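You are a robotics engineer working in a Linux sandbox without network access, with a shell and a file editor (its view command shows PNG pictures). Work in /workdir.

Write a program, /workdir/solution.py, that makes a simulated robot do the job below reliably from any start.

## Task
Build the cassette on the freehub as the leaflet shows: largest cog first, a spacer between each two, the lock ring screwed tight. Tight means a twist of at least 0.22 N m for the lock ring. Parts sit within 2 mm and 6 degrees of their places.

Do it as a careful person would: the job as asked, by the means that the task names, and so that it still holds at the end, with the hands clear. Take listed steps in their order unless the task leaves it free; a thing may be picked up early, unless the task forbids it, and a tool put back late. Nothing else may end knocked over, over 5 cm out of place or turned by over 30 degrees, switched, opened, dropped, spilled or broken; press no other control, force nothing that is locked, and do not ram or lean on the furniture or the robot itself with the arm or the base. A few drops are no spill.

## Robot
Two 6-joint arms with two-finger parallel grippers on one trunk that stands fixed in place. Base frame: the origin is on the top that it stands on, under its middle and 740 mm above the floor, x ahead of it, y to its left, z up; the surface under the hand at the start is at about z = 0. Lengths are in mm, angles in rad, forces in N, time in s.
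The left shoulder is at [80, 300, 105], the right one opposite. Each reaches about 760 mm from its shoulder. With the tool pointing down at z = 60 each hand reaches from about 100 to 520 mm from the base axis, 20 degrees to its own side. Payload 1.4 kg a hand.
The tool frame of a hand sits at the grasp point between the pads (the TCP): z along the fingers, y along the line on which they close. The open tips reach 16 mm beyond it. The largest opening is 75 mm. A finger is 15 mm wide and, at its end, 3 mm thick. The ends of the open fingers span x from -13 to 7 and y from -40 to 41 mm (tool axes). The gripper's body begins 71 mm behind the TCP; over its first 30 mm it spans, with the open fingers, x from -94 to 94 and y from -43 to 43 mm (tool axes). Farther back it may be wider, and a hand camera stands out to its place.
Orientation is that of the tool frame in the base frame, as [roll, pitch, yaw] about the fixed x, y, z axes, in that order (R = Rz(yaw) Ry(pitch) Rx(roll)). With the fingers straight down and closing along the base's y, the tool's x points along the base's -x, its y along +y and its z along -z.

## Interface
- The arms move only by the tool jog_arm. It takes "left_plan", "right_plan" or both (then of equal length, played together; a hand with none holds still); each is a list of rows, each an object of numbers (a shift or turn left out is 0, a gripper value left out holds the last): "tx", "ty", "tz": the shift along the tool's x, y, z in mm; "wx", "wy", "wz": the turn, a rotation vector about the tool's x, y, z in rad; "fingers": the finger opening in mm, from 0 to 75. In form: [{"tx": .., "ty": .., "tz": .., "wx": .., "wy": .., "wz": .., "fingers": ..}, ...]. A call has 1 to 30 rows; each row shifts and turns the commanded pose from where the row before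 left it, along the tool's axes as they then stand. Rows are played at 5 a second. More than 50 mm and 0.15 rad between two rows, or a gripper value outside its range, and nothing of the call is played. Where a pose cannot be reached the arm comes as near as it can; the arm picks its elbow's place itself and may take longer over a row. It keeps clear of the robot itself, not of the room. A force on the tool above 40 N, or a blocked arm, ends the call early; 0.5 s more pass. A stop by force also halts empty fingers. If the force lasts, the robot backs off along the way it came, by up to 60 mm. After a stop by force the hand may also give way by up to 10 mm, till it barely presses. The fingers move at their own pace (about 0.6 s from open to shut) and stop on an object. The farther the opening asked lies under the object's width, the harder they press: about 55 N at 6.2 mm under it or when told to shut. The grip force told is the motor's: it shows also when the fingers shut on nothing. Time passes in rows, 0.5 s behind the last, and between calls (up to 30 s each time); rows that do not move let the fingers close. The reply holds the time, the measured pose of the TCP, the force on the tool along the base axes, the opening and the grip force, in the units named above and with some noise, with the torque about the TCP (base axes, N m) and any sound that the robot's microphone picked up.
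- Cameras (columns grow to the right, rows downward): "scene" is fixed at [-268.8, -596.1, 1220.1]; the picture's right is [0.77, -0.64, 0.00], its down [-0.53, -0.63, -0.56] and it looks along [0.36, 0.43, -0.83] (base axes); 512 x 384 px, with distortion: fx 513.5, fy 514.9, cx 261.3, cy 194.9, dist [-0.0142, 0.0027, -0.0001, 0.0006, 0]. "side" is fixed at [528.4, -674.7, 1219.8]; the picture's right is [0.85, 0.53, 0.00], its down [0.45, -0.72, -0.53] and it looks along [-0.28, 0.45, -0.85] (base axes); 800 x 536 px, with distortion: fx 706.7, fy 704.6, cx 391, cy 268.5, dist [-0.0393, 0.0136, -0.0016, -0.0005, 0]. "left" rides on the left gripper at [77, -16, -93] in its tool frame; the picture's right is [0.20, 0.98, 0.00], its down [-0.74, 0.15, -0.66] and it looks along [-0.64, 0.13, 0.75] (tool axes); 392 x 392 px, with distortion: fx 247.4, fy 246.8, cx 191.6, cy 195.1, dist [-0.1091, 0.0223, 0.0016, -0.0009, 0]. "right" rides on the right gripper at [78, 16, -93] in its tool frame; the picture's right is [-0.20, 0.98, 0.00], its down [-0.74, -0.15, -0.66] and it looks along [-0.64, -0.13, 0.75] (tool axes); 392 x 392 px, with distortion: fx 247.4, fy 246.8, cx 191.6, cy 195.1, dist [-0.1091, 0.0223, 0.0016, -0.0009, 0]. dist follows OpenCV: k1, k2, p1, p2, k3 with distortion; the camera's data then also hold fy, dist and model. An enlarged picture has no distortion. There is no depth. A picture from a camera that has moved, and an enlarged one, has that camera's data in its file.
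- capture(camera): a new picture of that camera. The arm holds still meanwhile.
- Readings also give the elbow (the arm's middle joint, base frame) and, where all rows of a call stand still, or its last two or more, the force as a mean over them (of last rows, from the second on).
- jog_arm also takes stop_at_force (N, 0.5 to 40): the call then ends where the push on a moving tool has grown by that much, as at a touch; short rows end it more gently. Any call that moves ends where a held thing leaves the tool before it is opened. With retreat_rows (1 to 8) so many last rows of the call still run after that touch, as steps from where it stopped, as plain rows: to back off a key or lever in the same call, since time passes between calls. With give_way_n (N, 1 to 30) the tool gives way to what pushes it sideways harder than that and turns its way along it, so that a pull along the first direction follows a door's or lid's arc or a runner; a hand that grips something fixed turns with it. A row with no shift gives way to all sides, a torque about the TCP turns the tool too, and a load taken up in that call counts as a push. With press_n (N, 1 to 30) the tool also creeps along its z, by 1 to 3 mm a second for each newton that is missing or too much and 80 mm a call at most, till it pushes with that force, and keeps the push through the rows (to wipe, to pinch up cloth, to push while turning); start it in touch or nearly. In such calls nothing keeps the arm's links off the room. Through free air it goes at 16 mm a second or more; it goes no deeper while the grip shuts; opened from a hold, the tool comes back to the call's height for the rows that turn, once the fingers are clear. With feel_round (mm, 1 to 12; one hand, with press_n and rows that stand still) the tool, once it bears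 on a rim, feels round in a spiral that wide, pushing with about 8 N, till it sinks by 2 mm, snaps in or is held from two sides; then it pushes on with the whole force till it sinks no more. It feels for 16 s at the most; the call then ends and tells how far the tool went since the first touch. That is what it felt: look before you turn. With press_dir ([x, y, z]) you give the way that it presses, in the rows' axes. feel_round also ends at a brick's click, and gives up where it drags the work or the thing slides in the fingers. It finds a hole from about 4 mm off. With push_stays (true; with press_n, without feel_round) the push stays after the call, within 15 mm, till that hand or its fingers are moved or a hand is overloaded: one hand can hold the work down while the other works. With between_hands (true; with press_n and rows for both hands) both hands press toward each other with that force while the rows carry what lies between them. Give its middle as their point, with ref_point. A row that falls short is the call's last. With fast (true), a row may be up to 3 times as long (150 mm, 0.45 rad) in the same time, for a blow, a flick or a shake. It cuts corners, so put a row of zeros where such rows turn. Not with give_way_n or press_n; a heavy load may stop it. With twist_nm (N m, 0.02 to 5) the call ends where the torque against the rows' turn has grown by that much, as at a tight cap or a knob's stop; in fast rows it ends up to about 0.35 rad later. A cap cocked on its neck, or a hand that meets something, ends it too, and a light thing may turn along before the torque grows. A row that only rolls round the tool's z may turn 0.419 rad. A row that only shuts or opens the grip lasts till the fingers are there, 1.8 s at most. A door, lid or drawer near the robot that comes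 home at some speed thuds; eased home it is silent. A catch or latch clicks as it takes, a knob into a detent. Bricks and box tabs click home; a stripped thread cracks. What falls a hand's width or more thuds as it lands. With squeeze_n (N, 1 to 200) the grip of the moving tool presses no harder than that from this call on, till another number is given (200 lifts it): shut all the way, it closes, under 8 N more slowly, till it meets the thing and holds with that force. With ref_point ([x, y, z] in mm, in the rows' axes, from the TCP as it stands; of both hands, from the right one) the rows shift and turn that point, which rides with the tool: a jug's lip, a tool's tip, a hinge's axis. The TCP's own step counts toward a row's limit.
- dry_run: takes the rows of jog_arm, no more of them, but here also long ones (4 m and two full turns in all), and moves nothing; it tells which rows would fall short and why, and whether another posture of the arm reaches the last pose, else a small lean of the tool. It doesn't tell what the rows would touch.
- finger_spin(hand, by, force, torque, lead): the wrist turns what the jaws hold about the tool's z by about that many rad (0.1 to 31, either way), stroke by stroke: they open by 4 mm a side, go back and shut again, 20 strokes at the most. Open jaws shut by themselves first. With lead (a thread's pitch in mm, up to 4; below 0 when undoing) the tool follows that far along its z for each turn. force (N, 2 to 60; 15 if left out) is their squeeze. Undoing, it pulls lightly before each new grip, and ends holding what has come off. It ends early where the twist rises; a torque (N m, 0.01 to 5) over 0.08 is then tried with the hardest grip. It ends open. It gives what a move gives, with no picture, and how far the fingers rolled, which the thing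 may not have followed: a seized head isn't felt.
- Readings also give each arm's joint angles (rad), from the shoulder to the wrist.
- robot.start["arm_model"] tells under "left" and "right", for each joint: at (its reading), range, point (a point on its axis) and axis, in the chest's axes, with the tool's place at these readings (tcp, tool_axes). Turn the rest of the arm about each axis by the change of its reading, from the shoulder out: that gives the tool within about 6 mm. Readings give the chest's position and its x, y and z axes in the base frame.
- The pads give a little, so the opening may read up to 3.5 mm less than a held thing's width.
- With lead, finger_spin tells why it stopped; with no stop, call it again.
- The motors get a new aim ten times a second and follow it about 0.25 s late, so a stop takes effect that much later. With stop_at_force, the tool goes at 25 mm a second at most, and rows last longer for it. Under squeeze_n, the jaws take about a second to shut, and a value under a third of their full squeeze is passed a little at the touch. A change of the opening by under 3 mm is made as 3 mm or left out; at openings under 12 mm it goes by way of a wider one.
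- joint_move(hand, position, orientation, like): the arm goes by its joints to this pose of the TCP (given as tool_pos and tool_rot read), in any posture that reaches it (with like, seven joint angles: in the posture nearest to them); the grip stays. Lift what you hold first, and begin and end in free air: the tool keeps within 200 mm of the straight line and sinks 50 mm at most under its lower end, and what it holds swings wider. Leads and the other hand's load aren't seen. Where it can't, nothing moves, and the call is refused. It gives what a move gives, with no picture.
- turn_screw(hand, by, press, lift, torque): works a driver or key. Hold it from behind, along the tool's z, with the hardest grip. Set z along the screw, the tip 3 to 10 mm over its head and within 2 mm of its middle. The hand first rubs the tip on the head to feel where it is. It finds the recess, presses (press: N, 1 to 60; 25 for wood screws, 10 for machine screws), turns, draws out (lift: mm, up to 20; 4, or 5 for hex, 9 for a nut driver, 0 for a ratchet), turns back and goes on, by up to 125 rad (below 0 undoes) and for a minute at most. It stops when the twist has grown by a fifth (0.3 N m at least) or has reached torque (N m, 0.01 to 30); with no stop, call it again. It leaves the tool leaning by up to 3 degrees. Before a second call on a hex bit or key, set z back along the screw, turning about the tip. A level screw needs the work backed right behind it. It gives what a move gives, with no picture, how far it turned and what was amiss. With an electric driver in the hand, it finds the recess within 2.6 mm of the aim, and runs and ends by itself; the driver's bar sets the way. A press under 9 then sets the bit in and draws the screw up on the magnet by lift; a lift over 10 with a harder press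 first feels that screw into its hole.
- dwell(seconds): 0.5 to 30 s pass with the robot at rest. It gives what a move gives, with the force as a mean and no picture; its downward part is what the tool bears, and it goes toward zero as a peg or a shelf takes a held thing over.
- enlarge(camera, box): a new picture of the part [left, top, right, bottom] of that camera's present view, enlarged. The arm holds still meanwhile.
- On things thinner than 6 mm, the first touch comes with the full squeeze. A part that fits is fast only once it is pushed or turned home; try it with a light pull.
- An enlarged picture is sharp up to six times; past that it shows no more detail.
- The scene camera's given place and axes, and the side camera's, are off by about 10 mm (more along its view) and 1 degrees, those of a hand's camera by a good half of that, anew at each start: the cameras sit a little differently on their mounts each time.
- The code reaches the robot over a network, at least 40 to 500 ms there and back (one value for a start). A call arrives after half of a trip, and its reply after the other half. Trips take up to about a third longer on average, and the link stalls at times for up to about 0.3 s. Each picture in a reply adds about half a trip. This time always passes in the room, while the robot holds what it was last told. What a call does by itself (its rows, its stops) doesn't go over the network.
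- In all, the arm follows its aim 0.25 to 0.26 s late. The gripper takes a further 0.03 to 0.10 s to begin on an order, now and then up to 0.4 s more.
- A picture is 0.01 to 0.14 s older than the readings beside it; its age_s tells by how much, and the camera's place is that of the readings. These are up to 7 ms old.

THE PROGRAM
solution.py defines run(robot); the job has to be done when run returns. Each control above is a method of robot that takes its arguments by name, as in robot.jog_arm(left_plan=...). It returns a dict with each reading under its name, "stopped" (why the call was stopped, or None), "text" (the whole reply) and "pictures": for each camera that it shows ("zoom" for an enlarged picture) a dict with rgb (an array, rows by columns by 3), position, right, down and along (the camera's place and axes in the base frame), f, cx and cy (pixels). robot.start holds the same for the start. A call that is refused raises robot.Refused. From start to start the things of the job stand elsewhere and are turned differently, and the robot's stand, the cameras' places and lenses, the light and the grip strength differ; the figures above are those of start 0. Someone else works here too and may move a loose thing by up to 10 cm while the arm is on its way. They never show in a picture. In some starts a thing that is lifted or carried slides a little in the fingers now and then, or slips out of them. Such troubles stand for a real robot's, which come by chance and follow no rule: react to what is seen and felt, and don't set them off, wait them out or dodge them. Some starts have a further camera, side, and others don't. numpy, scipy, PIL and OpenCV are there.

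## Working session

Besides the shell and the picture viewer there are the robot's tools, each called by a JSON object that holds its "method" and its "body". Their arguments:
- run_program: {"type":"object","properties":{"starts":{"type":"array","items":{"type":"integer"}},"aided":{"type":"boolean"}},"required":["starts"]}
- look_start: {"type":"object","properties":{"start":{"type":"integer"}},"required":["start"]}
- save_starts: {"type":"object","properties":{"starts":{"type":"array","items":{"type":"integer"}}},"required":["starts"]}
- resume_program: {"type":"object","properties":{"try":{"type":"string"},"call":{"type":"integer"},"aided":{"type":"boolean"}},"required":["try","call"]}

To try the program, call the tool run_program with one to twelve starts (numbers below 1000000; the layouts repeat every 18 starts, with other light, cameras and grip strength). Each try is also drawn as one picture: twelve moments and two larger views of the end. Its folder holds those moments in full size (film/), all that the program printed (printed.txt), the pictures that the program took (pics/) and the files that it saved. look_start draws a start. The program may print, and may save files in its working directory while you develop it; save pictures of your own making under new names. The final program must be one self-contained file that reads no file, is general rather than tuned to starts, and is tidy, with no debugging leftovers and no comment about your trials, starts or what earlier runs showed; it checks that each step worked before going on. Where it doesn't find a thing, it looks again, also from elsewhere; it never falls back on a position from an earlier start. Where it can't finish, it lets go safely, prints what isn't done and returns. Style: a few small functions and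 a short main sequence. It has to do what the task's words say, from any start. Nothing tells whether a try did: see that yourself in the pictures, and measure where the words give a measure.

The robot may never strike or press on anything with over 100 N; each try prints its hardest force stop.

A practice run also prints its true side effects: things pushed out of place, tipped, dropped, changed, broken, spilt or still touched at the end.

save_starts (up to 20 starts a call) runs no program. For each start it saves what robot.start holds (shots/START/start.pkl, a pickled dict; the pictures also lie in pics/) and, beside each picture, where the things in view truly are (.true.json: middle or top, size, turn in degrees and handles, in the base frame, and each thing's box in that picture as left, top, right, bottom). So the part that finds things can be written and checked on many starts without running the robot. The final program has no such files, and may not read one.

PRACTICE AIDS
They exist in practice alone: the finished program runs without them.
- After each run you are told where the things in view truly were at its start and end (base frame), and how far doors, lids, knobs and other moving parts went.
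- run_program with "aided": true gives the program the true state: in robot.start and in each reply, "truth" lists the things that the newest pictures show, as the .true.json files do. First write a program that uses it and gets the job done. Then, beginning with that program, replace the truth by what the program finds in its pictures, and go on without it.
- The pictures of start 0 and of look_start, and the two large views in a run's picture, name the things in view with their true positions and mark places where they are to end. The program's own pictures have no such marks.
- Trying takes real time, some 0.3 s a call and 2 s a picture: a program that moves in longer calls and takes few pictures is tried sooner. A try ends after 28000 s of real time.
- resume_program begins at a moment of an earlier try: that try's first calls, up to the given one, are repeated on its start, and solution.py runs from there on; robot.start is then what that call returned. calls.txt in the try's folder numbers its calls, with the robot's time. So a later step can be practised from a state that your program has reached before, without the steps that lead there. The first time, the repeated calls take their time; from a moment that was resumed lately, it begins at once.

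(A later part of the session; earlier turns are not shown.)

```bash
cd /workdir; cat dev/vis0.py dev/t6.py dev/mont.py dev/e5.py
```

```text
import numpy as np, cv2
from scipy.spatial.transform import Rotation as Rot
from scipy.optimize import least_squares
def pose(p=(0,0,0),R=None):
    T=np.eye(4); T[:3,3]=p
    if R is not None: T[:3,:3]=R
    return T
def rv(v): return cv2.Rodrigues(np.array(v,float))[0]
def twist(x): return pose(x[:3],rv(x[3:6]))
def untwist(T): return np.r_[T[:3,3],Rot.from_matrix(T[:3,:3]).as_rotvec()]
inv=np.linalg.inv
def apply(T,P): return np.asarray(P)@T[:3,:3].T+T[:3,3]
class View:
    def __init__(s,pic):
        s.rgb=pic['rgb']; s.f=np.array([pic['f'],pic.get('fy',pic['f'])]); s.c=np.array([pic['cx'],pic['cy']])
        s.k=np.array(pic.get('dist',np.zeros(5)))
        s.T=pose(pic['position'],Rot.from_matrix(np.array([pic['right'],pic['down'],pic['along']]).T).as_matrix())
        s.img=np.sqrt(s.rgb.astype(np.float32)/255)
    def px(s,P):
        z=np.maximum(P[...,2],1e-3); x,y=P[...,0]/z,P[...,1]/z; r2=np.minimum(x*x+y*y,3); k1,k2,p1,p2,_=s.k
        g=1+k1*r2+k2*r2*r2
        return np.stack([x*g+2*p1*x*y+p2*(r2+2*x*x),y*g+p1*(r2+2*y*y)+2*p2*x*y],-1)*s.f+s.c
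    def inside(s,uv,m=2):
        h,w=s.rgb.shape[:2]; return (uv[...,0]>m)&(uv[...,0]<w-1-m)&(uv[...,1]>m)&(uv[...,1]<h-1-m)
def sample(img,uv):
    sh=uv.shape[:-1]; uv=uv.reshape(-1,2).astype(np.float32); n=len(uv); pad=-n%1000
    uv=np.vstack([uv,np.zeros((pad,2),np.float32)]).reshape(-1,1000,2)
    o=cv2.remap(img,uv,None,cv2.INTER_LINEAR,borderMode=cv2.BORDER_REPLICATE)
    return o.reshape((-1,)+img.shape[2:])[:n].reshape(sh+img.shape[2:])
def circle(r,z,n,c=(0,0)):
    a=np.arange(n)*2*np.pi/n
    return np.c_[c[0]+r*np.cos(a),c[1]+r*np.sin(a),np.full(n,z)],np.c_[-np.sin(a),np.cos(a),0*a]
def line(a,b,n):
    a,b=np.array(a,float),np.array(b,float); t=(np.arange(n)+.5)/n
    return a+t[:,None]*(b-a),np.tile((b-a)/np.linalg.norm(b-a),(n,1))
def hidden(P,eye,cyls,eps=.4):
    out=np.zeros(len(P),bool); d=eye-P
    for r,z0,z1 in cyls:
        dz=np.where(np.abs(d[:,2])<1e-6,1e-6,d[:,2]); ta,tb=(z0+eps/2-P[:,2])/dz,(z1-eps/2-P[:,2])/dz
        lo,hi=np.maximum(np.minimum(ta,tb),0),np.minimum(np.maximum(ta,tb),1)
        t=np.clip(-(P[:,:2]*d[:,:2]).sum(1)/(d[:,:2]**2).sum(1),lo,hi)
        out|=(lo<hi)&(np.linalg.norm(P[:,:2]+t[:,None]*d[:,:2],axis=1)<r-eps)
    return out
def find_edges(v,T,P,D,reach,blur=.8):
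    """nearest strong edge along the normals"""
    uv=v.px(apply(T,P)); t=v.px(apply(T,P+.2*D))-uv; t/=np.linalg.norm(t,axis=1)[:,None]+1e-9; n=np.c_[-t[:,1],t[:,0]]
    s=np.arange(-reach-1,reach+1.01,.5)
    img=cv2.GaussianBlur(v.img,(0,0),blur)
    prof=sum(sample(img,(uv+a*t)[:,None]+s[None,:,None]*n[:,None]) for a in(-1,0,1))/3
    g=np.linalg.norm(prof[:,2:]-prof[:,:-2],axis=2); s=s[1:-1]
    peak=(g[:,1:-1]>=g[:,2:])&(g[:,1:-1]>=g[:,:-2])
    sc=np.minimum(g[:,1:-1],.06)*peak*np.exp(-.5*(s[1:-1]/reach*1.5)**2)
    i=sc.argmax(1)+1; r=np.arange(len(P)); a,b,c=g[r,i-1],g[r,i],g[r,i+1]
    off=s[i]+.25*(a-c)/np.minimum(a-2*b+c,-1e-9)
    w=np.clip((b-.008)/.03,0,1)*(sc.max(1)>0)*v.inside(uv)
    return uv+np.clip(off,-reach,reach)[:,None]*n,n,w
import pickle,glob,sys
from vis0 import *
from mont import mont
np.set_printoptions(precision=2,suppress=True,linewidth=200)
G=dict(stub_r=4.7,stub_z=135.7,tip_r=15.02,tip_z=131.5,thr_r=16,thr_z=123.4,fl_r=29.05,fl_z=87.4,fl_b=84.95,seat_r=22,seat_z=90,lo_r=29,lo_z=41.25,lo_b=38.55,px=34.55,py=53.7,pz=6.25,pb=0,sx=26.2,sy=45.13,sz=7.1,sr=3.75,stub_b=131.8)
def model(g,eye):
    C=[circle(g['stub_r'],g['stub_z'],24),circle(g['stub_r'],g['stub_b'],24),circle(g['tip_r'],g['tip_z'],48),circle(g['thr_r'],g['thr_z'],48),circle(g['fl_r'],g['fl_z'],60),circle(g['fl_r'],g['fl_b'],60),circle(g['lo_r'],g['lo_z'],60),circle(g['lo_r'],g['lo_b'],60)]
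    C+=[circle(g['sr'],g['sz'],12,(a*g['sx'],b*g['sy'])) for a in(1,-1) for b in(1,-1)]
    for a in(1,-1):
        z=g['pz'] if a*eye[0]<g['px'] else g['pb']; C.append(line((a*g['px'],-g['py']+3,z),(a*g['px'],g['py']-3,z),24))
        z=g['pz'] if a*eye[1]<g['py'] else g['pb']; C.append(line((-g['px']+3,a*g['py'],z),(g['px']-3,a*g['py'],z),16))
    idx=np.concatenate([np.full(len(c[0]),i) for i,c in enumerate(C)])
    return np.vstack([c[0] for c in C]),np.vstack([c[1] for c in C]),idx
def visible(g,eye):
    P,D,idx=model(g,eye)
    cy=[(g['stub_r'],131,g['stub_z']),(g['tip_r'],120,g['tip_z']),(g['thr_r'],g['thr_z'],128),(17,89,119),(22,86,89),(g['fl_r'],g['fl_b'],g['fl_z']),(g['lo_r'],g['lo_b'],g['lo_z']),(13,38,83),(24,6,30)]
    ok=~hidden(P,eye,cy,.05)
    near=(P[:,:2]@eye[:2])/np.linalg.norm(eye[:2])/np.linalg.norm(P[:,:2],axis=1)
    ok&=~(np.isin(idx,(0,2,4,6))&(near>.2))
    return ok
def classes(v):
    im=cv2.GaussianBlur(v.rgb.astype(np.float32),(0,0),1)+4; L=np.log(im); 
    m=(L[...,1]-L[...,0]>.1)&(L[...,1]-L[...,2]>0); ref=np.median(L[m],0); L=L-ref
    y=L.mean(2); bl=L[...,2]-L[...,1]; rg=L[...,0]-L[...,1]
    sig=lambda x:1/(1+np.exp(-np.clip(x,-20,20)))
    blue=sig((bl-.28)/.04)*sig((.25-rg)/.04); light=sig((y-.05)/.08)*sig((bl-.05)/.04)*sig((rg-.1)/.04); dark=sig((-.45-y)/.08)*(1-blue)
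    return np.dstack([blue,light,dark]).astype(np.float32)
def coarse(v,T):
    eye=inv(T)[:3,3]; cy=[(5,131,135),(15.5,120,131),(17,89,119),(29,83,86),(29,35.6,38.6),(13,38,83),(22,6,30)]
    gx,gy=np.meshgrid(np.linspace(-30,30,7),np.linspace(-50,50,11))
    S=[(np.c_[gx.ravel(),gy.ravel(),np.full(gx.size,6)],0),(circle(10,131,20)[0],1),(circle(2,135,10)[0],2),(circle(25,86,30)[0],1),(np.vstack([circle(17,z,20)[0] for z in(97,105,113)]),2)]
    cl=classes(v); best=(-1,)
    k=int(.22*v.f[0]/3)*3; du=np.stack(np.meshgrid(np.arange(-k,k+1,3),np.arange(-k,k+1,3)),-1).reshape(-1,2)
    for roll in(-.08,0,.08):
      for sc in(.94,1,1.06):
        c=apply(T,[0,0,70]); T1=pose(c*sc)@pose(R=rv(c/np.linalg.norm(c)*roll))@pose(-c)@T
        tot=0
        for P,j in S:
            P=P[~hidden(P,eye,cy)]
            if len(P): tot=tot+sample(cl[...,j].copy(),v.px(apply(T1,P))[None]+du[:,None]).mean(1)
        i=tot.argmax()
        if tot[i]>best[0]:
            a=c/np.linalg.norm(c); b=np.r_[(v.px(c)+du[i]-v.c)/v.f,1]; b/=np.linalg.norm(b)
            best=(tot[i],pose(R=rv(np.cross(a,b)))@T1)
    return best
def fit(v,T,g,reaches=(10,8,5,3,2,2)):
    for reach in reaches:
        eye=inv(T)[:3,3]; P,D,_=model(g,eye); ok=visible(g,eye); P,D=P[ok],D[ok]
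        e,n,w=find_edges(v,T,P,D,reach); C=pose([0,0,70])
        f=lambda x:np.r_[w*((v.px(apply(T@C@twist(x)@inv(C),P))-e)*n).sum(1),x[:3]*.03,x[3:]*3]
        o=least_squares(f,np.zeros(6),loss='cauchy',f_scale=reach/5,x_scale=[1,1,1,.01,.01,.01]); T=T@C@twist(o.x)@inv(C)
    return T,(ok,e,n,w,eye),np.mean((np.abs(o.fun[:-6])<.7)&(w>.5))
if __name__=='__main__':
    R=[]
    for run in sorted(glob.glob('../runs/*/log.pkl')):
        if int(run.split('/')[2][:3]) not in range(7,12): continue
        L=[l for l in pickle.load(open(run,'rb')) if l['tag']=='hub' and l['box'] is not None]; ims=[]
        for l in L:
            v=View(l['pic']); T0=inv(v.T)@pose(l['hub']*[1,1,0])
            if T0[2,3]<0: continue
            s,T=coarse(v,T0); T,E,q=fit(v,T,G)
            R.append(dict(run=run,l=l,T=T,T0=T0,q=q,s=s))
            im=cv2.resize(v.rgb[:,:,::-1],None,fx=2,fy=2,interpolation=cv2.INTER_CUBIC)
            for u in v.px(apply(T,model(G,E[4])[0][E[0]])): cv2.circle(im,tuple(np.clip(np.round(u*2+.5),-99,9999).astype(int).tolist()),1,(0,0,255),-1)
            ims.append(im)
        print(run,np.array([(r['s'],r['q']) for r in R if r['run']==run]).min(0))
    pickle.dump(R,open('fits.pkl','wb'))
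    mont(ims[1:28:4][:6],'../pics/m.png',520,3)
import sys,cv2,glob,numpy as np
def mont(files,out,size=520,cols=3,gain=1.0):
    ims=[]
    for f in files:
        i=cv2.imread(f) if isinstance(f,str) else f
        s=size/max(i.shape[:2]); i=cv2.resize(i,None,fx=s,fy=s,interpolation=cv2.INTER_CUBIC)
        c=np.zeros((size,size,3),np.uint8); c[:i.shape[0],:i.shape[1]]=np.clip(255*(i/255.)**(1/gain),0,255)[:size,:size]
        if isinstance(f,str): cv2.putText(c,f.split('/')[-1][:-4],(3,14),0,.5,(0,255,255),1)
        ims.append(c)
    while len(ims)%cols: ims.append(np.zeros_like(ims[0]))
    cv2.imwrite(out,np.vstack([np.hstack(ims[i:i+cols]) for i in range(0,len(ims),cols)]))
if __name__=='__main__':
    run=sorted(glob.glob(f'/workdir/runs/{sys.argv[1]}*'))[-1]
    size,cols=int(sys.argv[2]),int(sys.argv[3])
    fs=sorted(f for f in glob.glob(run+'/pics/*.png') if not f.split('/')[-1].startswith('000'))
    if len(sys.argv)>4: fs=[f for a in sys.argv[4:] for f in fs if int(f.split('/')[-1].split('_')[0])==int(a)]
    mont(fs,'/workdir/pics/m.png',size,cols,1.4)
def body(h,w=75):
    sg=1 if h=='right' else -1
    P=[(-3,s*(w/2+2),10,10) for s in(1,-1)]+[(x,s*(w/2+10),-25,14) for s in(1,-1) for x in(-5,-30)]+[(x,s*(w/2+12),-62,16) for s in(1,-1) for x in(-8,-45,-82)]
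    P+=[(-44,0,-120,35),(-44,0,-166,50),(84,16*sg,-101,20)]
    return np.array(P,float)
def clearance(K,h,q,hub):
    p,R=K.fk(q); B=body(h); P=p+B[:,:3]@R.T; r=B[:,3]
    d=[P[:,2]-30, np.hypot(np.maximum(np.linalg.norm(P[:,:2]-hub[:2],axis=1)-30,0),np.maximum(P[:,2]-135,0)),
       np.linalg.norm(np.maximum(np.abs(P-(hub*[1,1,0]+[50,270,60]))-[60,150,65],0),axis=1), 420+P[:,2]*.35-P[:,0], np.linalg.norm(P[:,:2],axis=1)-50]
    return np.min(d,0)-r
def run(robot):
    b=Bot(robot); b.quiet=True; rng=np.random.default_rng(int(abs(robot.start['pictures']['scene']['position'][1])*10))
    c=[t for t in robot.start['truth'] if t['name'].startswith('eighteen')][0]['centre'] if isinstance(robot.start['truth'],list) else None
    hub=np.array([round(c[0]-50,-1),c[1]-145,70.]); print(hub)
    HOME=np.array([0,-.15,1.5,1.2,1.57,0])
    for h in('left','right'):
        for w in (75,50,25,0):
            b.go(h,*b.cmd[h],fingers=w,still=4); b.shot(h,tag='finger'); b.shot(h,[90,110,300,320],tag='finger')
        b.goq(h,HOME,fingers=75)
    for h in('left','right'):
        K=b.K[h]; mp,mR=b.mount[h]; n=0; sg=1 if h=='left' else -1
        for tr in range(300):
            el=np.radians(rng.uniform(10,75)); az=sg*np.radians(rng.uniform(50,200)); dist=rng.uniform(170,280)
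            C=hub+dist*np.array([np.cos(el)*np.cos(az),np.cos(el)*np.sin(az),np.sin(el)]); roll=rng.uniform(-2,2)
            def f(q):
                p,R=K.fk(q); c=p+R@mp; d=(R@mR).T@(hub-c); d/=np.linalg.norm(d)
                return np.r_[.5*(c-C),400*d[0],400*(d[1]+.3),5*np.maximum(0,35-clearance(K,h,q,hub)),40*(q[5]-roll)]
            lo=K.rng[:,0]+.08; hi=K.rng[:,1]-.08; lo[4]+=.15; hi[4]-=.15
            o=least_squares(f,np.clip([.6,.1,1.6,.6,1.57,roll],lo+.01,hi-.01),bounds=(lo,hi),max_nfev=25)
            if np.abs(o.fun[3:5]).max()>40 or o.fun[5:-1].max()>25: continue
            free=lambda a,c:min(clearance(K,h,a+(c-a)*t,hub).min() for t in np.linspace(0,1,15))>22
            if not free(HOME,o.x): continue
            if not free(b.qc[h],o.x): b.goq(h,HOME)
            b.goq(h,o.x,still=1)
            b.shot(h,tag='hub'); b.zoom_at(h,hub,230,tag='hub'); n+=1
            if n==14: break
        b.goq(h,HOME)
    for l in b.log: l['hub']=hub
    b.save()
```

View /workdir/start0/pics/000_side.png

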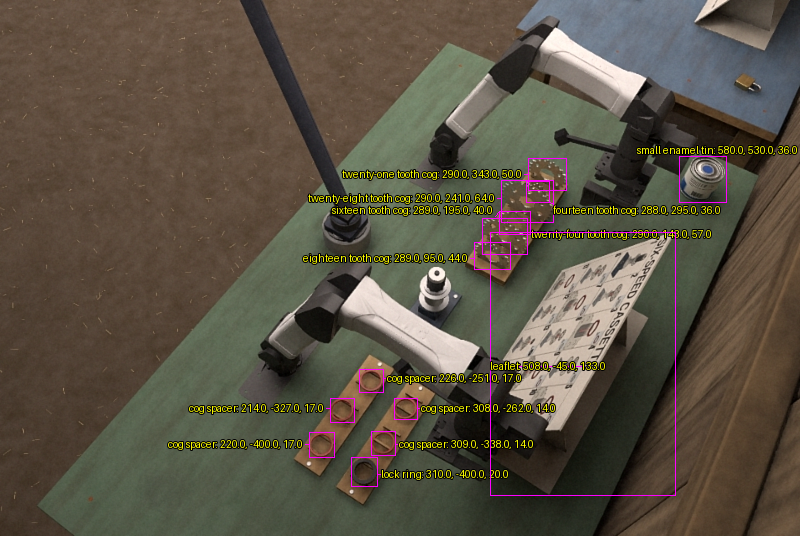

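```bash
cd /workdir; cat dev/t10.py; python3 - <<'E'
import pickle,numpy as np
np.set_printoptions(precision=3,suppress=True,linewidth=200)
s=pickle.load(open('shots/0/start.pkl','rb'))
print(s.keys())
for h in('left','right'):
    for k,v in s['arm_model'][h].items(): print(h,k,np.array(v).tolist())
print({k:v for k,v in s['pictures']['left'].items() if k!='rgb'})
E
cat shots/0/pics/000_side.true.json | head -c 1800; ls runs/008_start0 runs/008_start0/pics | head -20
```

```text
from t6 import *
from kin import Kin,J
data=pickle.load(open('arm.pkl','rb'))
def apex(views,ws,M):
    L=np.stack([cv2.GaussianBlur(v.img,(0,0),1) for v in views]); L/=np.median(L[:,:60].reshape(len(L),-1,3),1)[:,None,None]/np.median(L[:,:60])
    out=[]
    for i,(v,w) in enumerate(zip(views,ws)):
        d=np.min([np.linalg.norm(L[i]-L[j],axis=2) for j in range(len(L)) if j!=i],0)
        m=cv2.morphologyEx((d>.045).astype(np.uint8),cv2.MORPH_OPEN,np.ones((3,3),np.uint8))
        n,lab,st,_=cv2.connectedComponentsWithStats(m); ys,xs=np.nonzero((m>0)&(st[lab,4]>100)); P=np.c_[xs,ys]
        for s in((1,-1) if w>5 else (0,)):
            tip=np.array([5,s*(w/2+1),16.]); u=v.px(apply(inv(M),tip)); up=v.px(apply(inv(M),tip+[0,0,1]))-u; up/=np.linalg.norm(up)
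            Q=P[(np.abs(P-u)<[min(70,max(w*1.5,70*(w<5))),70]).all(1)]
            if not len(Q): continue
            h=Q@up; top=Q[h>h.max()-3]; c=top.mean(0); out.append((s*(w/2+1),c+up*(h.max()-c@up),v))
    return out
for (run,h),(K,D) in data.items():
    F=[l for l in pickle.load(open(run,'rb')) if l['tag']=='finger' and l['box'] is not None and l['cam']==h]
    M=D[0]['M']; A=apex([View(l['pic']) for l in F],[l['r'][h+'_gripper_width'] for l in F],M)
    def res(d,x,mode):
        dq=x[:6]*[0,1,1,1,1,1]+('g' in mode)*x[12:18]*d['g']
        B=pose([60,300 if h=='left' else -300,0]); B=B@twist(x[18:24]*([1]*6 if 'B' in mode else [1,1,1,0,0,1] if 'b' in mode else [0,0,0,0,0,1]))@inv(B)
        Tt=B@pose(*K.fk(d['q']+dq))@inv(pose(*K.fk(d['q'])))@d['Tt']@twist(x[6:12]); E=untwist(inv(Tt)@d['Tc']@inv(d['M']))
        return np.r_[E[:3],np.degrees(E[3:])]
    print(run[8:-8],h)
    for mode in('','b','Bg'):
        f=lambda x:np.r_[np.concatenate([res(d,x,mode)*[1,1,1,3,3,3] for d in D]),x[:6]*10,x[6:9]*.05,x[9:12]*20,x[12:18]*100,x[18:21]*.05,x[21:]*20]
        o=least_squares(f,np.zeros(24),loss='cauchy',f_scale=1.5,x_scale=[.01]*6+[1]*3+[.01]*9+[1]*3+[.01]*3); E=np.array([res(d,o.x,mode) for d in D])
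        print('  %2s med'%mode,np.median(np.abs(E),0),np.linalg.norm(E[:,:3],axis=1).max().round(1),'off',np.degrees(o.x[1:6]).round(1),'mount',o.x[6:9].round(1),'base',o.x[18:21].round(1),np.degrees(o.x[21:]).round(1),np.degrees(o.x[13:17]).round(2))
        if mode=='b': xm=o.x[6:12]
    Mt=twist(xm)@M
    g=lambda p:np.concatenate([v.px(apply(inv(Mt),p+[0,y,0]))-u for y,u,v in A])
    o=least_squares(g,[5,0,16.],loss='cauchy'); print('      apex',o.x,len(A),np.abs(o.fun).max().round(1),np.median(np.abs(o.fun)).round(2))
dict_keys(['stopped', 'text', 'clock', 'left_tool_pos', 'left_tool_rot', 'left_contact_force', 'left_wrist_torque', 'left_gripper_width', 'left_grasp_force', 'left_joint angles', 'left_elbow', 'right_tool_pos', 'right_tool_rot', 'right_contact_force', 'right_wrist_torque', 'right_gripper_width', 'right_grasp_force', 'right_joint angles', 'right_elbow', 'chest position', 'chest axes', 'pictures', 'arm_model'])
left at [0.00803, 0.43319, 0.0, 1.28509, 1.42908, 1.56451, 0.00925]
left range [[-2.58309, 3.01942], [-1.53589, 2.05949], [0.0, 0.0], [0.03491, 3.05433], [-1.53589, 1.53589], [0.03491, 3.10669], [-2.05949, 2.05949]]
left point [[60.0, 300.0, -40.9], [80.0, 299.8, 0.0], [80.0, 299.8, 0.0], [190.8, 298.9, 239.7], [442.0, 296.9, 263.0], [481.0, 296.6, 188.8], [441.3, 296.7, 153.7]]
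left axis [[0.0, 0.0, -1.0], [0.0081, 1.0, 0.0], [0.0, 0.0, 0.0], [0.0081, 1.0, 0.0], [0.0081, 1.0, 0.0], [1.0, -0.0081, -0.0057], [0.0057, 0.0062, 1.0]]
left slides [False, False, False, False, False, False, False]
left tcp [396.6, 295.8, 23.0]
left tool_axes [[-1.0, -0.0011, 0.0057], [-0.0011, 1.0, -0.0062], [-0.0057, -0.0062, -1.0]]
right at [0.0089, 0.43494, 0.0, 1.2877, 1.42663, 1.56329, 0.00855]
right range [[-2.58309, 3.01942], [-1.53589, 2.05949], [0.0, 0.0], [0.03491, 3.05433], [-1.53589, 1.53589], [0.03491, 3.10669], [-2.05949, 2.05949]]
right point [[60.0, -300.0, -40.9], [80.0, -299.8, 0.0], [80.0, -299.8, 0.0], [191.2, -298.8, 239.5], [442.5, -296.5, 261.7], [481.4, -296.2, 187.4], [441.6, -296.3, 152.4]]
right axis [[0.0, 0.0, 1.0], [-0.009, 1.0, 0.0], [0.0, 0.0, 0.0], [-0.009, 1.0, 0.0], [-0.009, 1.0, 0.0], [-0.9999, -0.009, 0.0078], [-0.0079, 0.0075, -0.9999]]
right slides [False, False, False, False, False, False, False]
right tcp [396.6, -295.4, 21.7]
right tool_axes [[-1.0, -0.0004, 0.0079], [-0.0003, 1.0, 0.0075], [-0.0079, 0.0075, -0.9999]]
{'position': array([320.9, 279.9, 221.3]), 'right': array([-0.205,  0.979, -0.006]), 'down': array([0.742, 0.159, 0.651]), 'along': array([ 0.638,  0.129, -0.759]), 'f': 247.4, 'cx': 191.6, 'cy': 195.1, 'fy': 246.8, 'dist': array([-0.109,  0.022,  0.002, -0.001,  0.   ]), 'model': 'radial', 'age_s': 0.105}
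{"time_s": 0.0, "things": [{"name": "twenty-eight tooth cog", "centre": [290.0, 241.0, 64.0], "size": [117.0, 117.0, 2.0], "yaw": 90.0, "tilt": 94, "foot_top_z": [6.0, 123.0], "box": [501, 180, 553, 222]}, {"name": "cog spacer", "centre": [226.0, -251.0, 17.0], "size": [43.0, 43.0, 4.0], "yaw": -93.0, "tilt": 0, "foot_top_z": [15.0, 19.0], "box": [359, 369, 383, 392]}, {"name": "twenty-four tooth cog", "centre": [290.0, 143.0, 57.0], "size": [101.0, 101.0, 2.0], "yaw": 90.0, "tilt": 92, "foot_top_z": [6.0, 107.0], "box": [482, 218, 527, 254]}, {"name": "cog spacer", "centre": [214.0, -327.0, 17.0], "size": [43.0, 43.0, 4.0], "yaw": -90.0, "tilt": 2, "foot_top_z": [14.0, 19.0], "box": [330, 398, 354, 422]}, {"name": "twenty-one tooth cog", "centre": [290.0, 343.0, 50.0], "size": [89.0, 89.0, 2.0], "yaw": 90.0, "tilt": 92, "foot_top_z": [6.0, 95.0], "box": [528, 158, 566, 190]}, {"name": "cog spacer", "centre": [220.0, -400.0, 17.0], "size": [43.0, 43.0, 4.0], "yaw": -90.0, "tilt": 0, "foot_top_z": [15.0, 19.0], "box": [309, 432, 334, 457]}, {"name": "eighteen tooth cog", "centre": [289.0, 95.0, 44.0], "size": [77.0, 77.0, 2.0], "yaw": 0.0, "tilt": 90, "foot_top_z": [5.0, 84.0], "box": [474, 242, 510, 269]}, {"name": "cog spacer", "centre": [308.0, -262.0, 14.0], "size": [43.0, 43.0, 4.0], "yaw": -87.0, "tilt": 10, "foot_top_z": [7.0, 20.0], "box": [394, 398, 417, 419]}, {"name": "sixteen tooth cog", "centre": [289.0, 195.0, 40.0], "size": [69.0, 69.0, 2.0], "yaw": 0.0, "tilt": 90, "foot_top_z": [5.0, 76.0], "box": [499, 211, 530, 234]}, {"name": "cog spacer", "centre": [309.0, -338.0, 14.0], "size": [43.0, 43.0, 4.0], "yaw": -90.0, "tilt": 10, "foot_top_z": [8.0, 19.0], "box": [371, 431, 395, 455]}, {"name": "fourteen tooth cog", "centre": [288.0, 295.0, 36.0], "size": [runs/008_start0:
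calls.txt
film
film.png
log.pkl
pics
printed.txt
solution.py

runs/008_start0/pics:
000_left.json
000_left.png
000_right.json
000_right.png
000_scene.json
000_scene.png
000_side.json
000_side.png
002_left.json
002_left.png
```

```bash
cd /workdir/dev; time python3 t10.py; cat ../runs/008_start0/calls.txt | head -20; python3 - <<'E'
import json,glob
for s in range(18):
    d=json.load(open(f'/workdir/shots/{s}/pics/000_scene.true.json'))
    print(s,[(t['name'][:10],t['yaw'],t['tilt']) for t in d['things'] if 'tooth' in t['name']])
E
```

```text
007_start15 left
     med [0.37 0.22 0.96 0.24 0.2  0.15] 2.6 off [ 0.1  0.  -0.1 -0.  -2.4] mount [ 1.8 -3.7 -7.1] base [0. 0. 0.] [ 0.   0.  -0.2] [0. 0. 0. 0.]
   b med [0.28 0.51 0.53 0.14 0.16 0.12] 2.1 off [ 0.3  0.4 -0.6 -0.3 -3. ] mount [ 1.9 -4.2 -6.5] base [-4.2 -1.6  2.6] [0.  0.  0.7] [0. 0. 0. 0.]
  Bg med [0.19 0.15 0.28 0.09 0.07 0.12] 1.2 off [ 0.3 -0.9 -1.  -0.7 -2.3] mount [ 1.7 -3.4 -4.5] base [-0.7  4.8  5.5] [ 0.8 -0.5  0.2] [-0.01  0.21  0.12  0.22]
      apex [ 4.26 -0.16 14.72] 7 1.6 0.86
007_start15 right
     med [1.39 0.41 0.5  0.38 0.29 0.1 ] 4.8 off [ 1.  -0.9  3.5 -2.4 -0.2] mount [-8.1  2.3  4.6] base [0. 0. 0.] [ 0.   0.  -2.7] [0. 0. 0. 0.]
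   b med [0.71 0.46 0.61 0.3  0.24 0.14] 3.5 off [ 0.2 -0.6  3.9 -1.9  0.8] mount [-8.4  3.1  0.5] base [10.1 -1.2 -6.3] [ 0.   0.  -1.2] [-0.  0.  0. -0.]
  Bg med [0.46 0.2  0.35 0.08 0.09 0.1 ] 2.4 off [-0.6 -1.1  3.1 -2.5  1.5] mount [-7.6  1.1  1.7] base [13.9 -8.1 -1.9] [-1.2 -0.6 -0.6] [0.05 0.16 0.31 0.1 ]
      apex [ 6.68  3.01 13.28] 7 1.8 0.7
008_start0 left
     med [0.9  0.2  1.01 0.12 0.22 0.2 ] 4.3 off [ 0.3 -0.1  0.5  1.  -0.4] mount [  6.2   0.2 -10.9] base [0. 0. 0.] [ 0.   0.  -0.4] [0. 0. 0. 0.]
   b med [0.5  0.47 0.19 0.11 0.07 0.13] 2.4 off [ 1.3 -0.1 -0.2  0.7 -1.2] mount [ 6.6 -0.2 -9.2] base [-7.5  1.4  6.2] [0.  0.  0.7] [ 0. -0.  0. -0.]
  Bg med [0.31 0.18 0.24 0.05 0.16 0.12] 1.0 off [ 0.4 -1.3  0.1  0.1 -0.7] mount [  5.9   0.4 -10.3] base [-1.5  3.7  4. ] [ 0.9 -0.5  0.4] [-0.01  0.22  0.05  0.09]
      apex [ 5.96  0.11 18.33] 7 1.3 0.37
008_start0 right
     med [0.72 0.6  0.6  0.29 0.38 0.26] 3.0 off [ 0.4 -0.8  1.9 -1.4 -3.4] mount [ 0.3 -0.   1.1] base [0. 0. 0.] [ 0.   0.  -1.1] [0. 0. 0. 0.]
   b med [0.49 0.56 0.25 0.32 0.33 0.22] 2.4 off [ 0.1 -0.2  1.7 -1.4 -3.4] mount [ 1.1 -0.1 -2. ] base [ 2.   2.3 -0.8] [ 0.   0.  -1.1] [-0.  0.  0. -0.]
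  Bg med [0.41 0.3  0.27 0.14 0.08 0.14] 1.3 off [-0.  -0.5  1.2 -1.6 -2.8] mount [ 0.6 -1.3 -0.7] base [ 5.  -2.6  2.1] [-0.7 -0.4 -0.4] [-0.    0.1   0.45  0.46]
      apex [ 5.45 -0.05 16.54] 7 15.7 1.31
008_start14 left
     med [0.66 1.02 1.82 0.28 0.17 0.18] 7.2 off [ 1.3 -2.1  2.9  0.8 -2.4] mount [ 6.4 -4.5  3.3] base [0. 0. 0.] [ 0.  0. -0.] [0. 0. 0. 0.]
   b med [0.65 0.48 0.54 0.14 0.05 0.16] 3.0 off [ 0.1  0.1  2.   0.5 -2.9] mount [ 6.8 -5.6 -3.6] base [ 4.6 -6.3  1.5] [0.  0.  0.7] [-0.  0.  0. -0.]
  Bg med [0.29 0.32 0.44 0.06 0.08 0.18] 1.3 off [ 0.2 -1.2  2.2  0.2 -2.4] mount [ 6.9 -4.8 -5.3] base [10.  -3.5 -1.3] [ 0.4 -0.9  0.2] [ 0.    0.24  0.26 -0.07]
      apex [ 4.18 -0.47 17.45] 7 2.5 0.36
008_start14 right
     med [0.36 0.8  1.03 0.14 0.2  0.22] 5.5 off [ 1.2 -1.8  3.7 -1.  -3.1] mount [-2.5 -1.4 12.3] base [0. 0. 0.] [ 0.   0.  -1.6] [0. 0. 0. 0.]
   b med [0.54 0.76 1.02 0.14 0.16 0.24] 5.4 off [ 0.2 -0.1  3.1 -1.  -2.9] mount [-4.  -2.4  9.5] base [ 2.2  3.4 -2.6] [ 0.   0.  -1.3] [-0.  0. -0.  0.]
  Bg med [0.58 0.35 0.38 0.03 0.11 0.16] 8.1 off [-0.7  0.3  1.2 -2.6 -1.9] mount [-5.3 -3.9 12.1] base [10.6 -8.5  4.5] [-1.6 -0.8 -0.6] [ 0.02  0.12  0.84 -0.08]
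      apex [ 6.9   1.82 17.29] 7 2.4 0.63
008_start17 left
     med [0.51 0.51 3.22 0.17 0.16 0.08] 13.4 off [ 3.2 -3.   3.8  1.1  1.3] mount [-10.2   0.2  14.2] base [0. 0. 0.] [0.  0.  0.8] [0. 0. 0. 0.]
   b med [0.45 0.51 0.44 0.05 0.25 0.08] 4.2 off [ 0.2 -0.3  4.   1.1  1.6] mount [-7.  -0.8  9.1] base [15.5 -1.5 -3.1] [0.  0.  0.4] [ 0. -0.  0. -0.]
  Bg med [0.41 0.21 0.25 0.08 0.1  0.13] 1.1 off [-0.1 -2.6  4.1  0.6  1.9] mount [-8.6 -0.8 11.6] base [15.3  1.6 -1.1] [ 0.5 -0.   0.1] [0.04 0.38 0.29 0.32]
      apex [ 6.88  1.76 16.05] 7 1.9 0.69
008_start17 right
     med [0.59 0.62 1.28 0.21 0.21 0.11] 8.4 off [ 1.2 -1.1  1.5  1.9 -1.5] mount [-4.9  1.2 -6.3] base [0. 0. 0.] [ 0.   0.  -0.1] [0. 0. 0. 0.]
   b med [0.31 0.37 0.65 0.14 0.19 0.11] 7.8 off [ 0.1  0.3  1.5  2.  -1.4] mount [-4.7  1.4 -6. ] base [ 4.4  4.1 -0.1] [0.  0.  0.1] [ 0.  0. -0.  0.]
  Bg med [0.2  0.35 0.44 0.06 0.12 0.08] 7.8 off [-0.7 -0.4  1.4  1.6 -1.2] mount [-4.7  1.3 -5.7] base [ 4.  -1.   1.1] [-1.4  0.3  0.1] [-0.02  0.05  0.13 -0.05]
      apex [ 4.79  1.56 14.37] 7 2.4 0.74
008_start6 left
     med [4.88 2.92 3.71 0.16 0.28 0.15] 39.8 off [-5.5 -0.2  0.1 -2.  -0.1] mount [-10.3   3.8  23.8] base [0. 0. 0.] [0.  0.  1.1] [0. 0. 0. 0.]
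   b med [0.32 0.26 0.29 0.1  0.22 0.16] 2.2 off [ 0.1 -0.3 -5.3 -2.3 -0.4] mount [-1.1 -3.8  4.2] base [-28.6  -1.4   1.8] [0.  0.  1.5] [-0.  0.  0.  0.]
  Bg med [0.29 0.35 0.2  0.07 0.14 0.1 ] 1.3 off [ 0.2  0.8 -6.6 -2.4  0.1] mount [-0.9 -3.2  6.6] base [-28.    4.    7.3] [ 0.5 -0.1  1.1] [-0.05 -0.09  0.67  0.14]
      apex [ 4.16 -1.47 15.72] 7 2.3 0.37
008_start6 right
     med [0.92 0.64 0.34 0.3  0.28 0.19] 8.6 off [ 1.  -1.1  2.9 -0.6  1.4] mount [-1.8  6.3  4.2] base [0. 0. 0.] [ 0.   0.  -1.7] [0. 0. 0. 0.]
   b med [0.4  0.6  0.45 0.3  0.15 0.21] 7.9 off [ 0.7  0.3  1.8 -0.4  1.9] mount [-1.9  6.3  4.4] base [ 4.2 -1.9  5.6] [ 0.   0.  -0.9] [ 0. -0. -0. -0.]
  Bg med [0.42 0.35 0.23 0.11 0.12 0.12] 7.5 off [-0.1 -0.1  1.4 -0.8  2.4] mount [-2.2  5.5  6.1] base [ 6.7 -8.3  8. ] [-1.3  0.1 -0.5] [-0.01  0.05  0.52  0.04]
      apex [ 5.8   1.96 17.61] 7 1.2 0.39
1 1.7 s jog_arm
2 1.9 s capture
3 2.3 s enlarge
4 4.3 s jog_arm
5 4.5 s capture
6 4.9 s enlarge
7 7.0 s jog_arm
8 7.2 s capture
9 7.5 s enlarge
10 9.6 s jog_arm
11 9.8 s capture
12 10.2 s enlarge
13 12.2 s jog_arm
14 14.0 s jog_arm
15 14.2 s capture
16 14.6 s enlarge
17 16.6 s jog_arm
18 16.9 s capture
19 17.2 s enlarge
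20 19.4 s jog_arm
0 [('twenty-eig', 90.0, 94), ('twenty-fou', 90.0, 92), ('twenty-one', 90.0, 92), ('eighteen t', 0.0, 90), ('sixteen to', 0.0, 90), ('fourteen t', 0.0, 90)]
1 [('twenty-eig', 90.0, 92), ('twenty-fou', 90.0, 92), ('twenty-one', 90.0, 92), ('eighteen t', 0.0, 90), ('sixteen to', 0.0, 90), ('fourteen t', 0.0, 90)]
2 [('twenty-eig', 90.0, 92), ('twenty-fou', 90.0, 92), ('twenty-one', 90.0, 92), ('eighteen t', 0.0, 90), ('sixteen to', 0.0, 90), ('fourteen t', 0.0, 90)]
3 [('twenty-eig', 90.0, 92), ('twenty-fou', 90.0, 92), ('twenty-one', 90.0, 92), ('eighteen t', 0.0, 90), ('sixteen to', 0.0, 90), ('fourteen t', 0.0, 90)]
4 [('twenty-eig', 90.0, 92), ('twenty-fou', 90.0, 92), ('twenty-one', 90.0, 92), ('eighteen t', 0.0, 90), ('sixteen to', 0.0, 90), ('fourteen t', 0.0, 90)]
5 [('twenty-eig', 90.0, 92), ('twenty-fou', 90.0, 92), ('twenty-one', 90.0, 92), ('eighteen t', 0.0, 90), ('sixteen to', 0.0, 90), ('fourteen t', 0.0, 90)]
6 [('twenty-eig', 90.0, 92), ('twenty-fou', 90.0, 92), ('twenty-one', 90.0, 92), ('eighteen t', 0.0, 90), ('sixteen to', 0.0, 90), ('fourteen t', 0.0, 90)]
7 [('twenty-eig', 90.0, 92), ('twenty-fou', 90.0, 92), ('twenty-one', 90.0, 92), ('eighteen t', 0.0, 90), ('sixteen to', 0.0, 90), ('fourteen t', 0.0, 90)]
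8 [('twenty-eig', 90.0, 92), ('twenty-fou', 90.0, 92), ('twenty-one', 90.0, 92), ('eighteen t', 0.0, 90), ('sixteen to', 0.0, 90), ('fourteen t', 0.0, 90)]
9 [('twenty-eig', 90.0, 92), ('twenty-fou', 90.0, 92), ('twenty-one', 90.0, 92), ('eighteen t', 0.0, 90), ('sixteen to', 0.0, 90), ('fourteen t', 0.0, 90)]
10 [('twenty-eig', 90.0, 92), ('twenty-fou', 90.0, 92), ('twenty-one', 90.0, 92), ('eighteen t', 0.0, 90), ('sixteen to', 0.0, 90), ('fourteen t', 0.0, 90)]
11 [('twenty-eig', 54.0, 91), ('twenty-fou', 90.0, 92), ('twenty-one', 90.0, 92), ('eighteen t', 0.0, 90), ('sixteen to', 0.0, 90), ('fourteen t', 0.0, 90)]
12 [('twenty-eig', 90.0, 92), ('twenty-fou', 90.0, 92), ('twenty-one', 90.0, 92), ('eighteen t', 0.0, 90), ('sixteen to', 0.0, 90), ('fourteen t', 0.0, 90)]
13 [('twenty-eig', 90.0, 92), ('twenty-fou', 90.0, 92), ('twenty-one', 90.0, 92), ('eighteen t', 0.0, 90), ('sixteen to', 0.0, 90), ('fourteen t', 0.0, 90)]
14 [('twenty-eig', 90.0, 92), ('twenty-fou', 90.0, 92), ('twenty-one', 90.0, 92), ('eighteen t', 0.0, 90), ('sixteen to', 0.0, 90), ('fourteen t', 0.0, 90)]
15 [('twenty-eig', 90.0, 92), ('twenty-fou', 90.0, 92), ('twenty-one', 90.0, 92), ('eighteen t', 0.0, 90), ('sixteen to', 0.0, 90), ('fourteen t', 0.0, 90)]
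16 [('twenty-eig', 90.0, 92), ('twenty-fou', 90.0, 92), ('twenty-one', 90.0, 92), ('eighteen t', 0.0, 90), ('sixteen to', 0.0, 90), ('fourteen t', 0.0, 90)]
17 [('twenty-eig', 90.0, 92), ('twenty-fou', 90.0, 92), ('twenty-one', 90.0, 92), ('eighteen t', 0.0, 90), ('sixteen to', 0.0, 90), ('fourteen t', 0.0, 90)]
real	0m43.432s
user	0m40.674s
sys	0m0.409s
```

```bash
cd /workdir; python3 - <<'E'
import json,numpy as np
for s in range(18):
    d=json.load(open(f'/workdir/shots/{s}/pics/000_scene.true.json'))
    T={t['name']:t for t in d['things']}
    c=T['eighteen tooth cog']['centre']; hub=np.array([round(c[0]-50,-1),c[1]-145])
    L=T['leaflet']; a=np.radians(L['yaw']); R=np.array([[np.cos(a),-np.sin(a)],[np.sin(a),np.cos(a)]])
    cs=np.array([L['centre'][:2]+R@(np.array(L['size'][:2])*[i,j]/2) for i in(1,-1) for j in(1,-1)])-hub
    cs=cs[np.argsort(cs[:,0])][:2]
    print(s,hub,L['size'],L['yaw'],cs.round().tolist(),[(n,(np.array(t['centre'][:2])-hub).tolist()) for n,t in T.items() if 'cog' not in n and n not in('leaflet','lock ring')])
E
```

```text
0 [240. -50.] [420.0, 193.0, 265.0] -92.0 [[164.0, -202.0], [179.0, 218.0]] [('small enamel tin', [340.0, 580.0]), ('enamel mug', [340.0, -580.0])]
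1 [290.  50.] [420.0, 193.0, 265.0] -96.0 [[151.0, -236.0], [195.0, 182.0]] [('enamel mug', [340.0, -580.0]), ('small enamel tin', [340.0, 580.0])]
2 [290. 100.] [420.0, 193.0, 265.0] -101.0 [[126.0, -205.0], [206.0, 208.0]] [('enamel mug', [340.0, -580.0])]
3 [290. 100.] [420.0, 193.0, 265.0] -74.0 [[118.0, 157.0], [234.0, -246.0]] [('enamel mug', [340.0, -580.0])]
4 [290.   0.] [420.0, 193.0, 265.0] -91.0 [[145.0, -282.0], [152.0, 138.0]] [('enamel mug', [340.0, -580.0]), ('small enamel tin', [340.0, 580.0])]
5 [290.   0.] [420.0, 193.0, 265.0] -87.0 [[110.0, 126.0], [132.0, -294.0]] [('enamel mug', [340.0, -580.0]), ('small enamel tin', [340.0, 580.0])]
6 [290.  50.] [420.0, 193.0, 265.0] -93.0 [[187.0, -143.0], [209.0, 277.0]] [('enamel mug', [340.0, -580.0]), ('small enamel tin', [340.0, 580.0])]
7 [290.   0.] [420.0, 193.0, 265.0] -92.0 [[132.0, -113.0], [147.0, 307.0]] [('enamel mug', [340.0, -580.0]), ('small enamel tin', [340.0, 580.0])]
8 [290. -50.] [420.0, 193.0, 265.0] -96.0 [[148.0, -205.0], [192.0, 213.0]] [('small enamel tin', [340.0, 580.0]), ('enamel mug', [340.0, -580.0])]
9 [290.  50.] [420.0, 193.0, 265.0] -88.0 [[197.0, 145.0], [212.0, -275.0]] [('enamel mug', [340.0, -580.0]), ('small enamel tin', [340.0, 580.0])]
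10 [290.  50.] [420.0, 193.0, 265.0] -92.0 [[191.0, -204.0], [206.0, 216.0]] [('enamel mug', [340.0, -580.0]), ('small enamel tin', [340.0, 580.0])]
11 [290.   0.] [420.0, 193.0, 265.0] -82.0 [[125.0, 206.0], [184.0, -210.0]] [('enamel mug', [340.0, -580.0]), ('small enamel tin', [340.0, 580.0])]
12 [290.  50.] [420.0, 193.0, 265.0] -96.0 [[119.0, -185.0], [163.0, 233.0]] [('enamel mug', [340.0, -580.0]), ('small enamel tin', [340.0, 580.0])]
13 [240.  50.] [420.0, 193.0, 265.0] -91.0 [[201.0, -269.0], [208.0, 151.0]] [('enamel mug', [340.0, -580.0]), ('small enamel tin', [340.0, 580.0])]
14 [290. 150.] [420.0, 193.0, 265.0] -90.0 [[166.0, -332.0], [166.0, 88.0]] [('enamel mug', [340.0, -580.0])]
15 [290.   0.] [420.0, 193.0, 265.0] -85.0 [[153.0, 238.0], [189.0, -181.0]] [('enamel mug', [340.0, -580.0]), ('small enamel tin', [340.0, 580.0])]
16 [290.  50.] [420.0, 193.0, 265.0] -78.0 [[135.0, 97.0], [222.0, -313.0]] [('enamel mug', [340.0, -580.0]), ('small enamel tin', [340.0, 580.0])]
17 [290. 100.] [420.0, 193.0, 265.0] -78.0 [[154.0, 271.0], [241.0, -139.0]] [('enamel mug', [340.0, -580.0])]
```

```bash
cd /workdir; ls runs/00[2-6]*/pics | head -120 | tr '\n' ' '
```

```text
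runs/002_start15/pics: 000_left.json 000_left.png 000_right.json 000_right.png 000_scene.json 000_scene.png 000_side.json 000_side.png 001_zoom.json 001_zoom.png 002_zoom.json 002_zoom.png 003_zoom.json 003_zoom.png 004_zoom.json 004_zoom.png 005_zoom.json 005_zoom.png 006_zoom.json 006_zoom.png 007_zoom.json 007_zoom.png 008_zoom.json 008_zoom.png  runs/003_start15/pics: 000_left.json 000_left.png 000_right.json 000_right.png 000_scene.json 000_scene.png 000_side.json 000_side.png 009_right.json 009_right.png 010_zoom.json 010_zoom.png  runs/004_start15/pics: 000_left.json 000_left.png 000_right.json 000_right.png 000_scene.json 000_scene.png 000_side.json 000_side.png 002_left.json 002_left.png 006_left.json 006_left.png 007_zoom.json 007_zoom.png 009_left.json 009_left.png 010_zoom.json 010_zoom.png 012_left.json 012_left.png 013_zoom.json 013_zoom.png 014_zoom.json 014_zoom.png 015_zoom.json 015_zoom.png 016_zoom.json 016_zoom.png  runs/005_start15/pics: 000_left.json 000_left.png 000_right.json 000_right.png 000_scene.json 000_scene.png 000_side.json 000_side.png 005_left.json 005_left.png 006_zoom.json 006_zoom.png 007_zoom.json 007_zoom.png 009_left.json 009_left.png 010_zoom.json 010_zoom.png 011_zoom.json 011_zoom.png 015_right.json 015_right.png 016_zoom.json 016_zoom.png 017_zoom.json 017_zoom.png 019_right.json 019_right.png 020_zoom.json 020_zoom.png 021_zoom.json 021_zoom.png  runs/006_start15/pics: 000_left.json 000_left.png 000_right.json 000_right.png 000_scene.json 000_scene.png 000_side.json 000_side.png 004_zoom.json 004_zoom.png 005_zoom.json 005_zoom.png 
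```

```bash
cd /workdir; python3 dev/mont.py 002 780 2 2 3 && cp pics/m.png pics/a.png; python3 dev/mont.py 004 520 3 9 10 12 13 14 15
```

```text
(no output)
```

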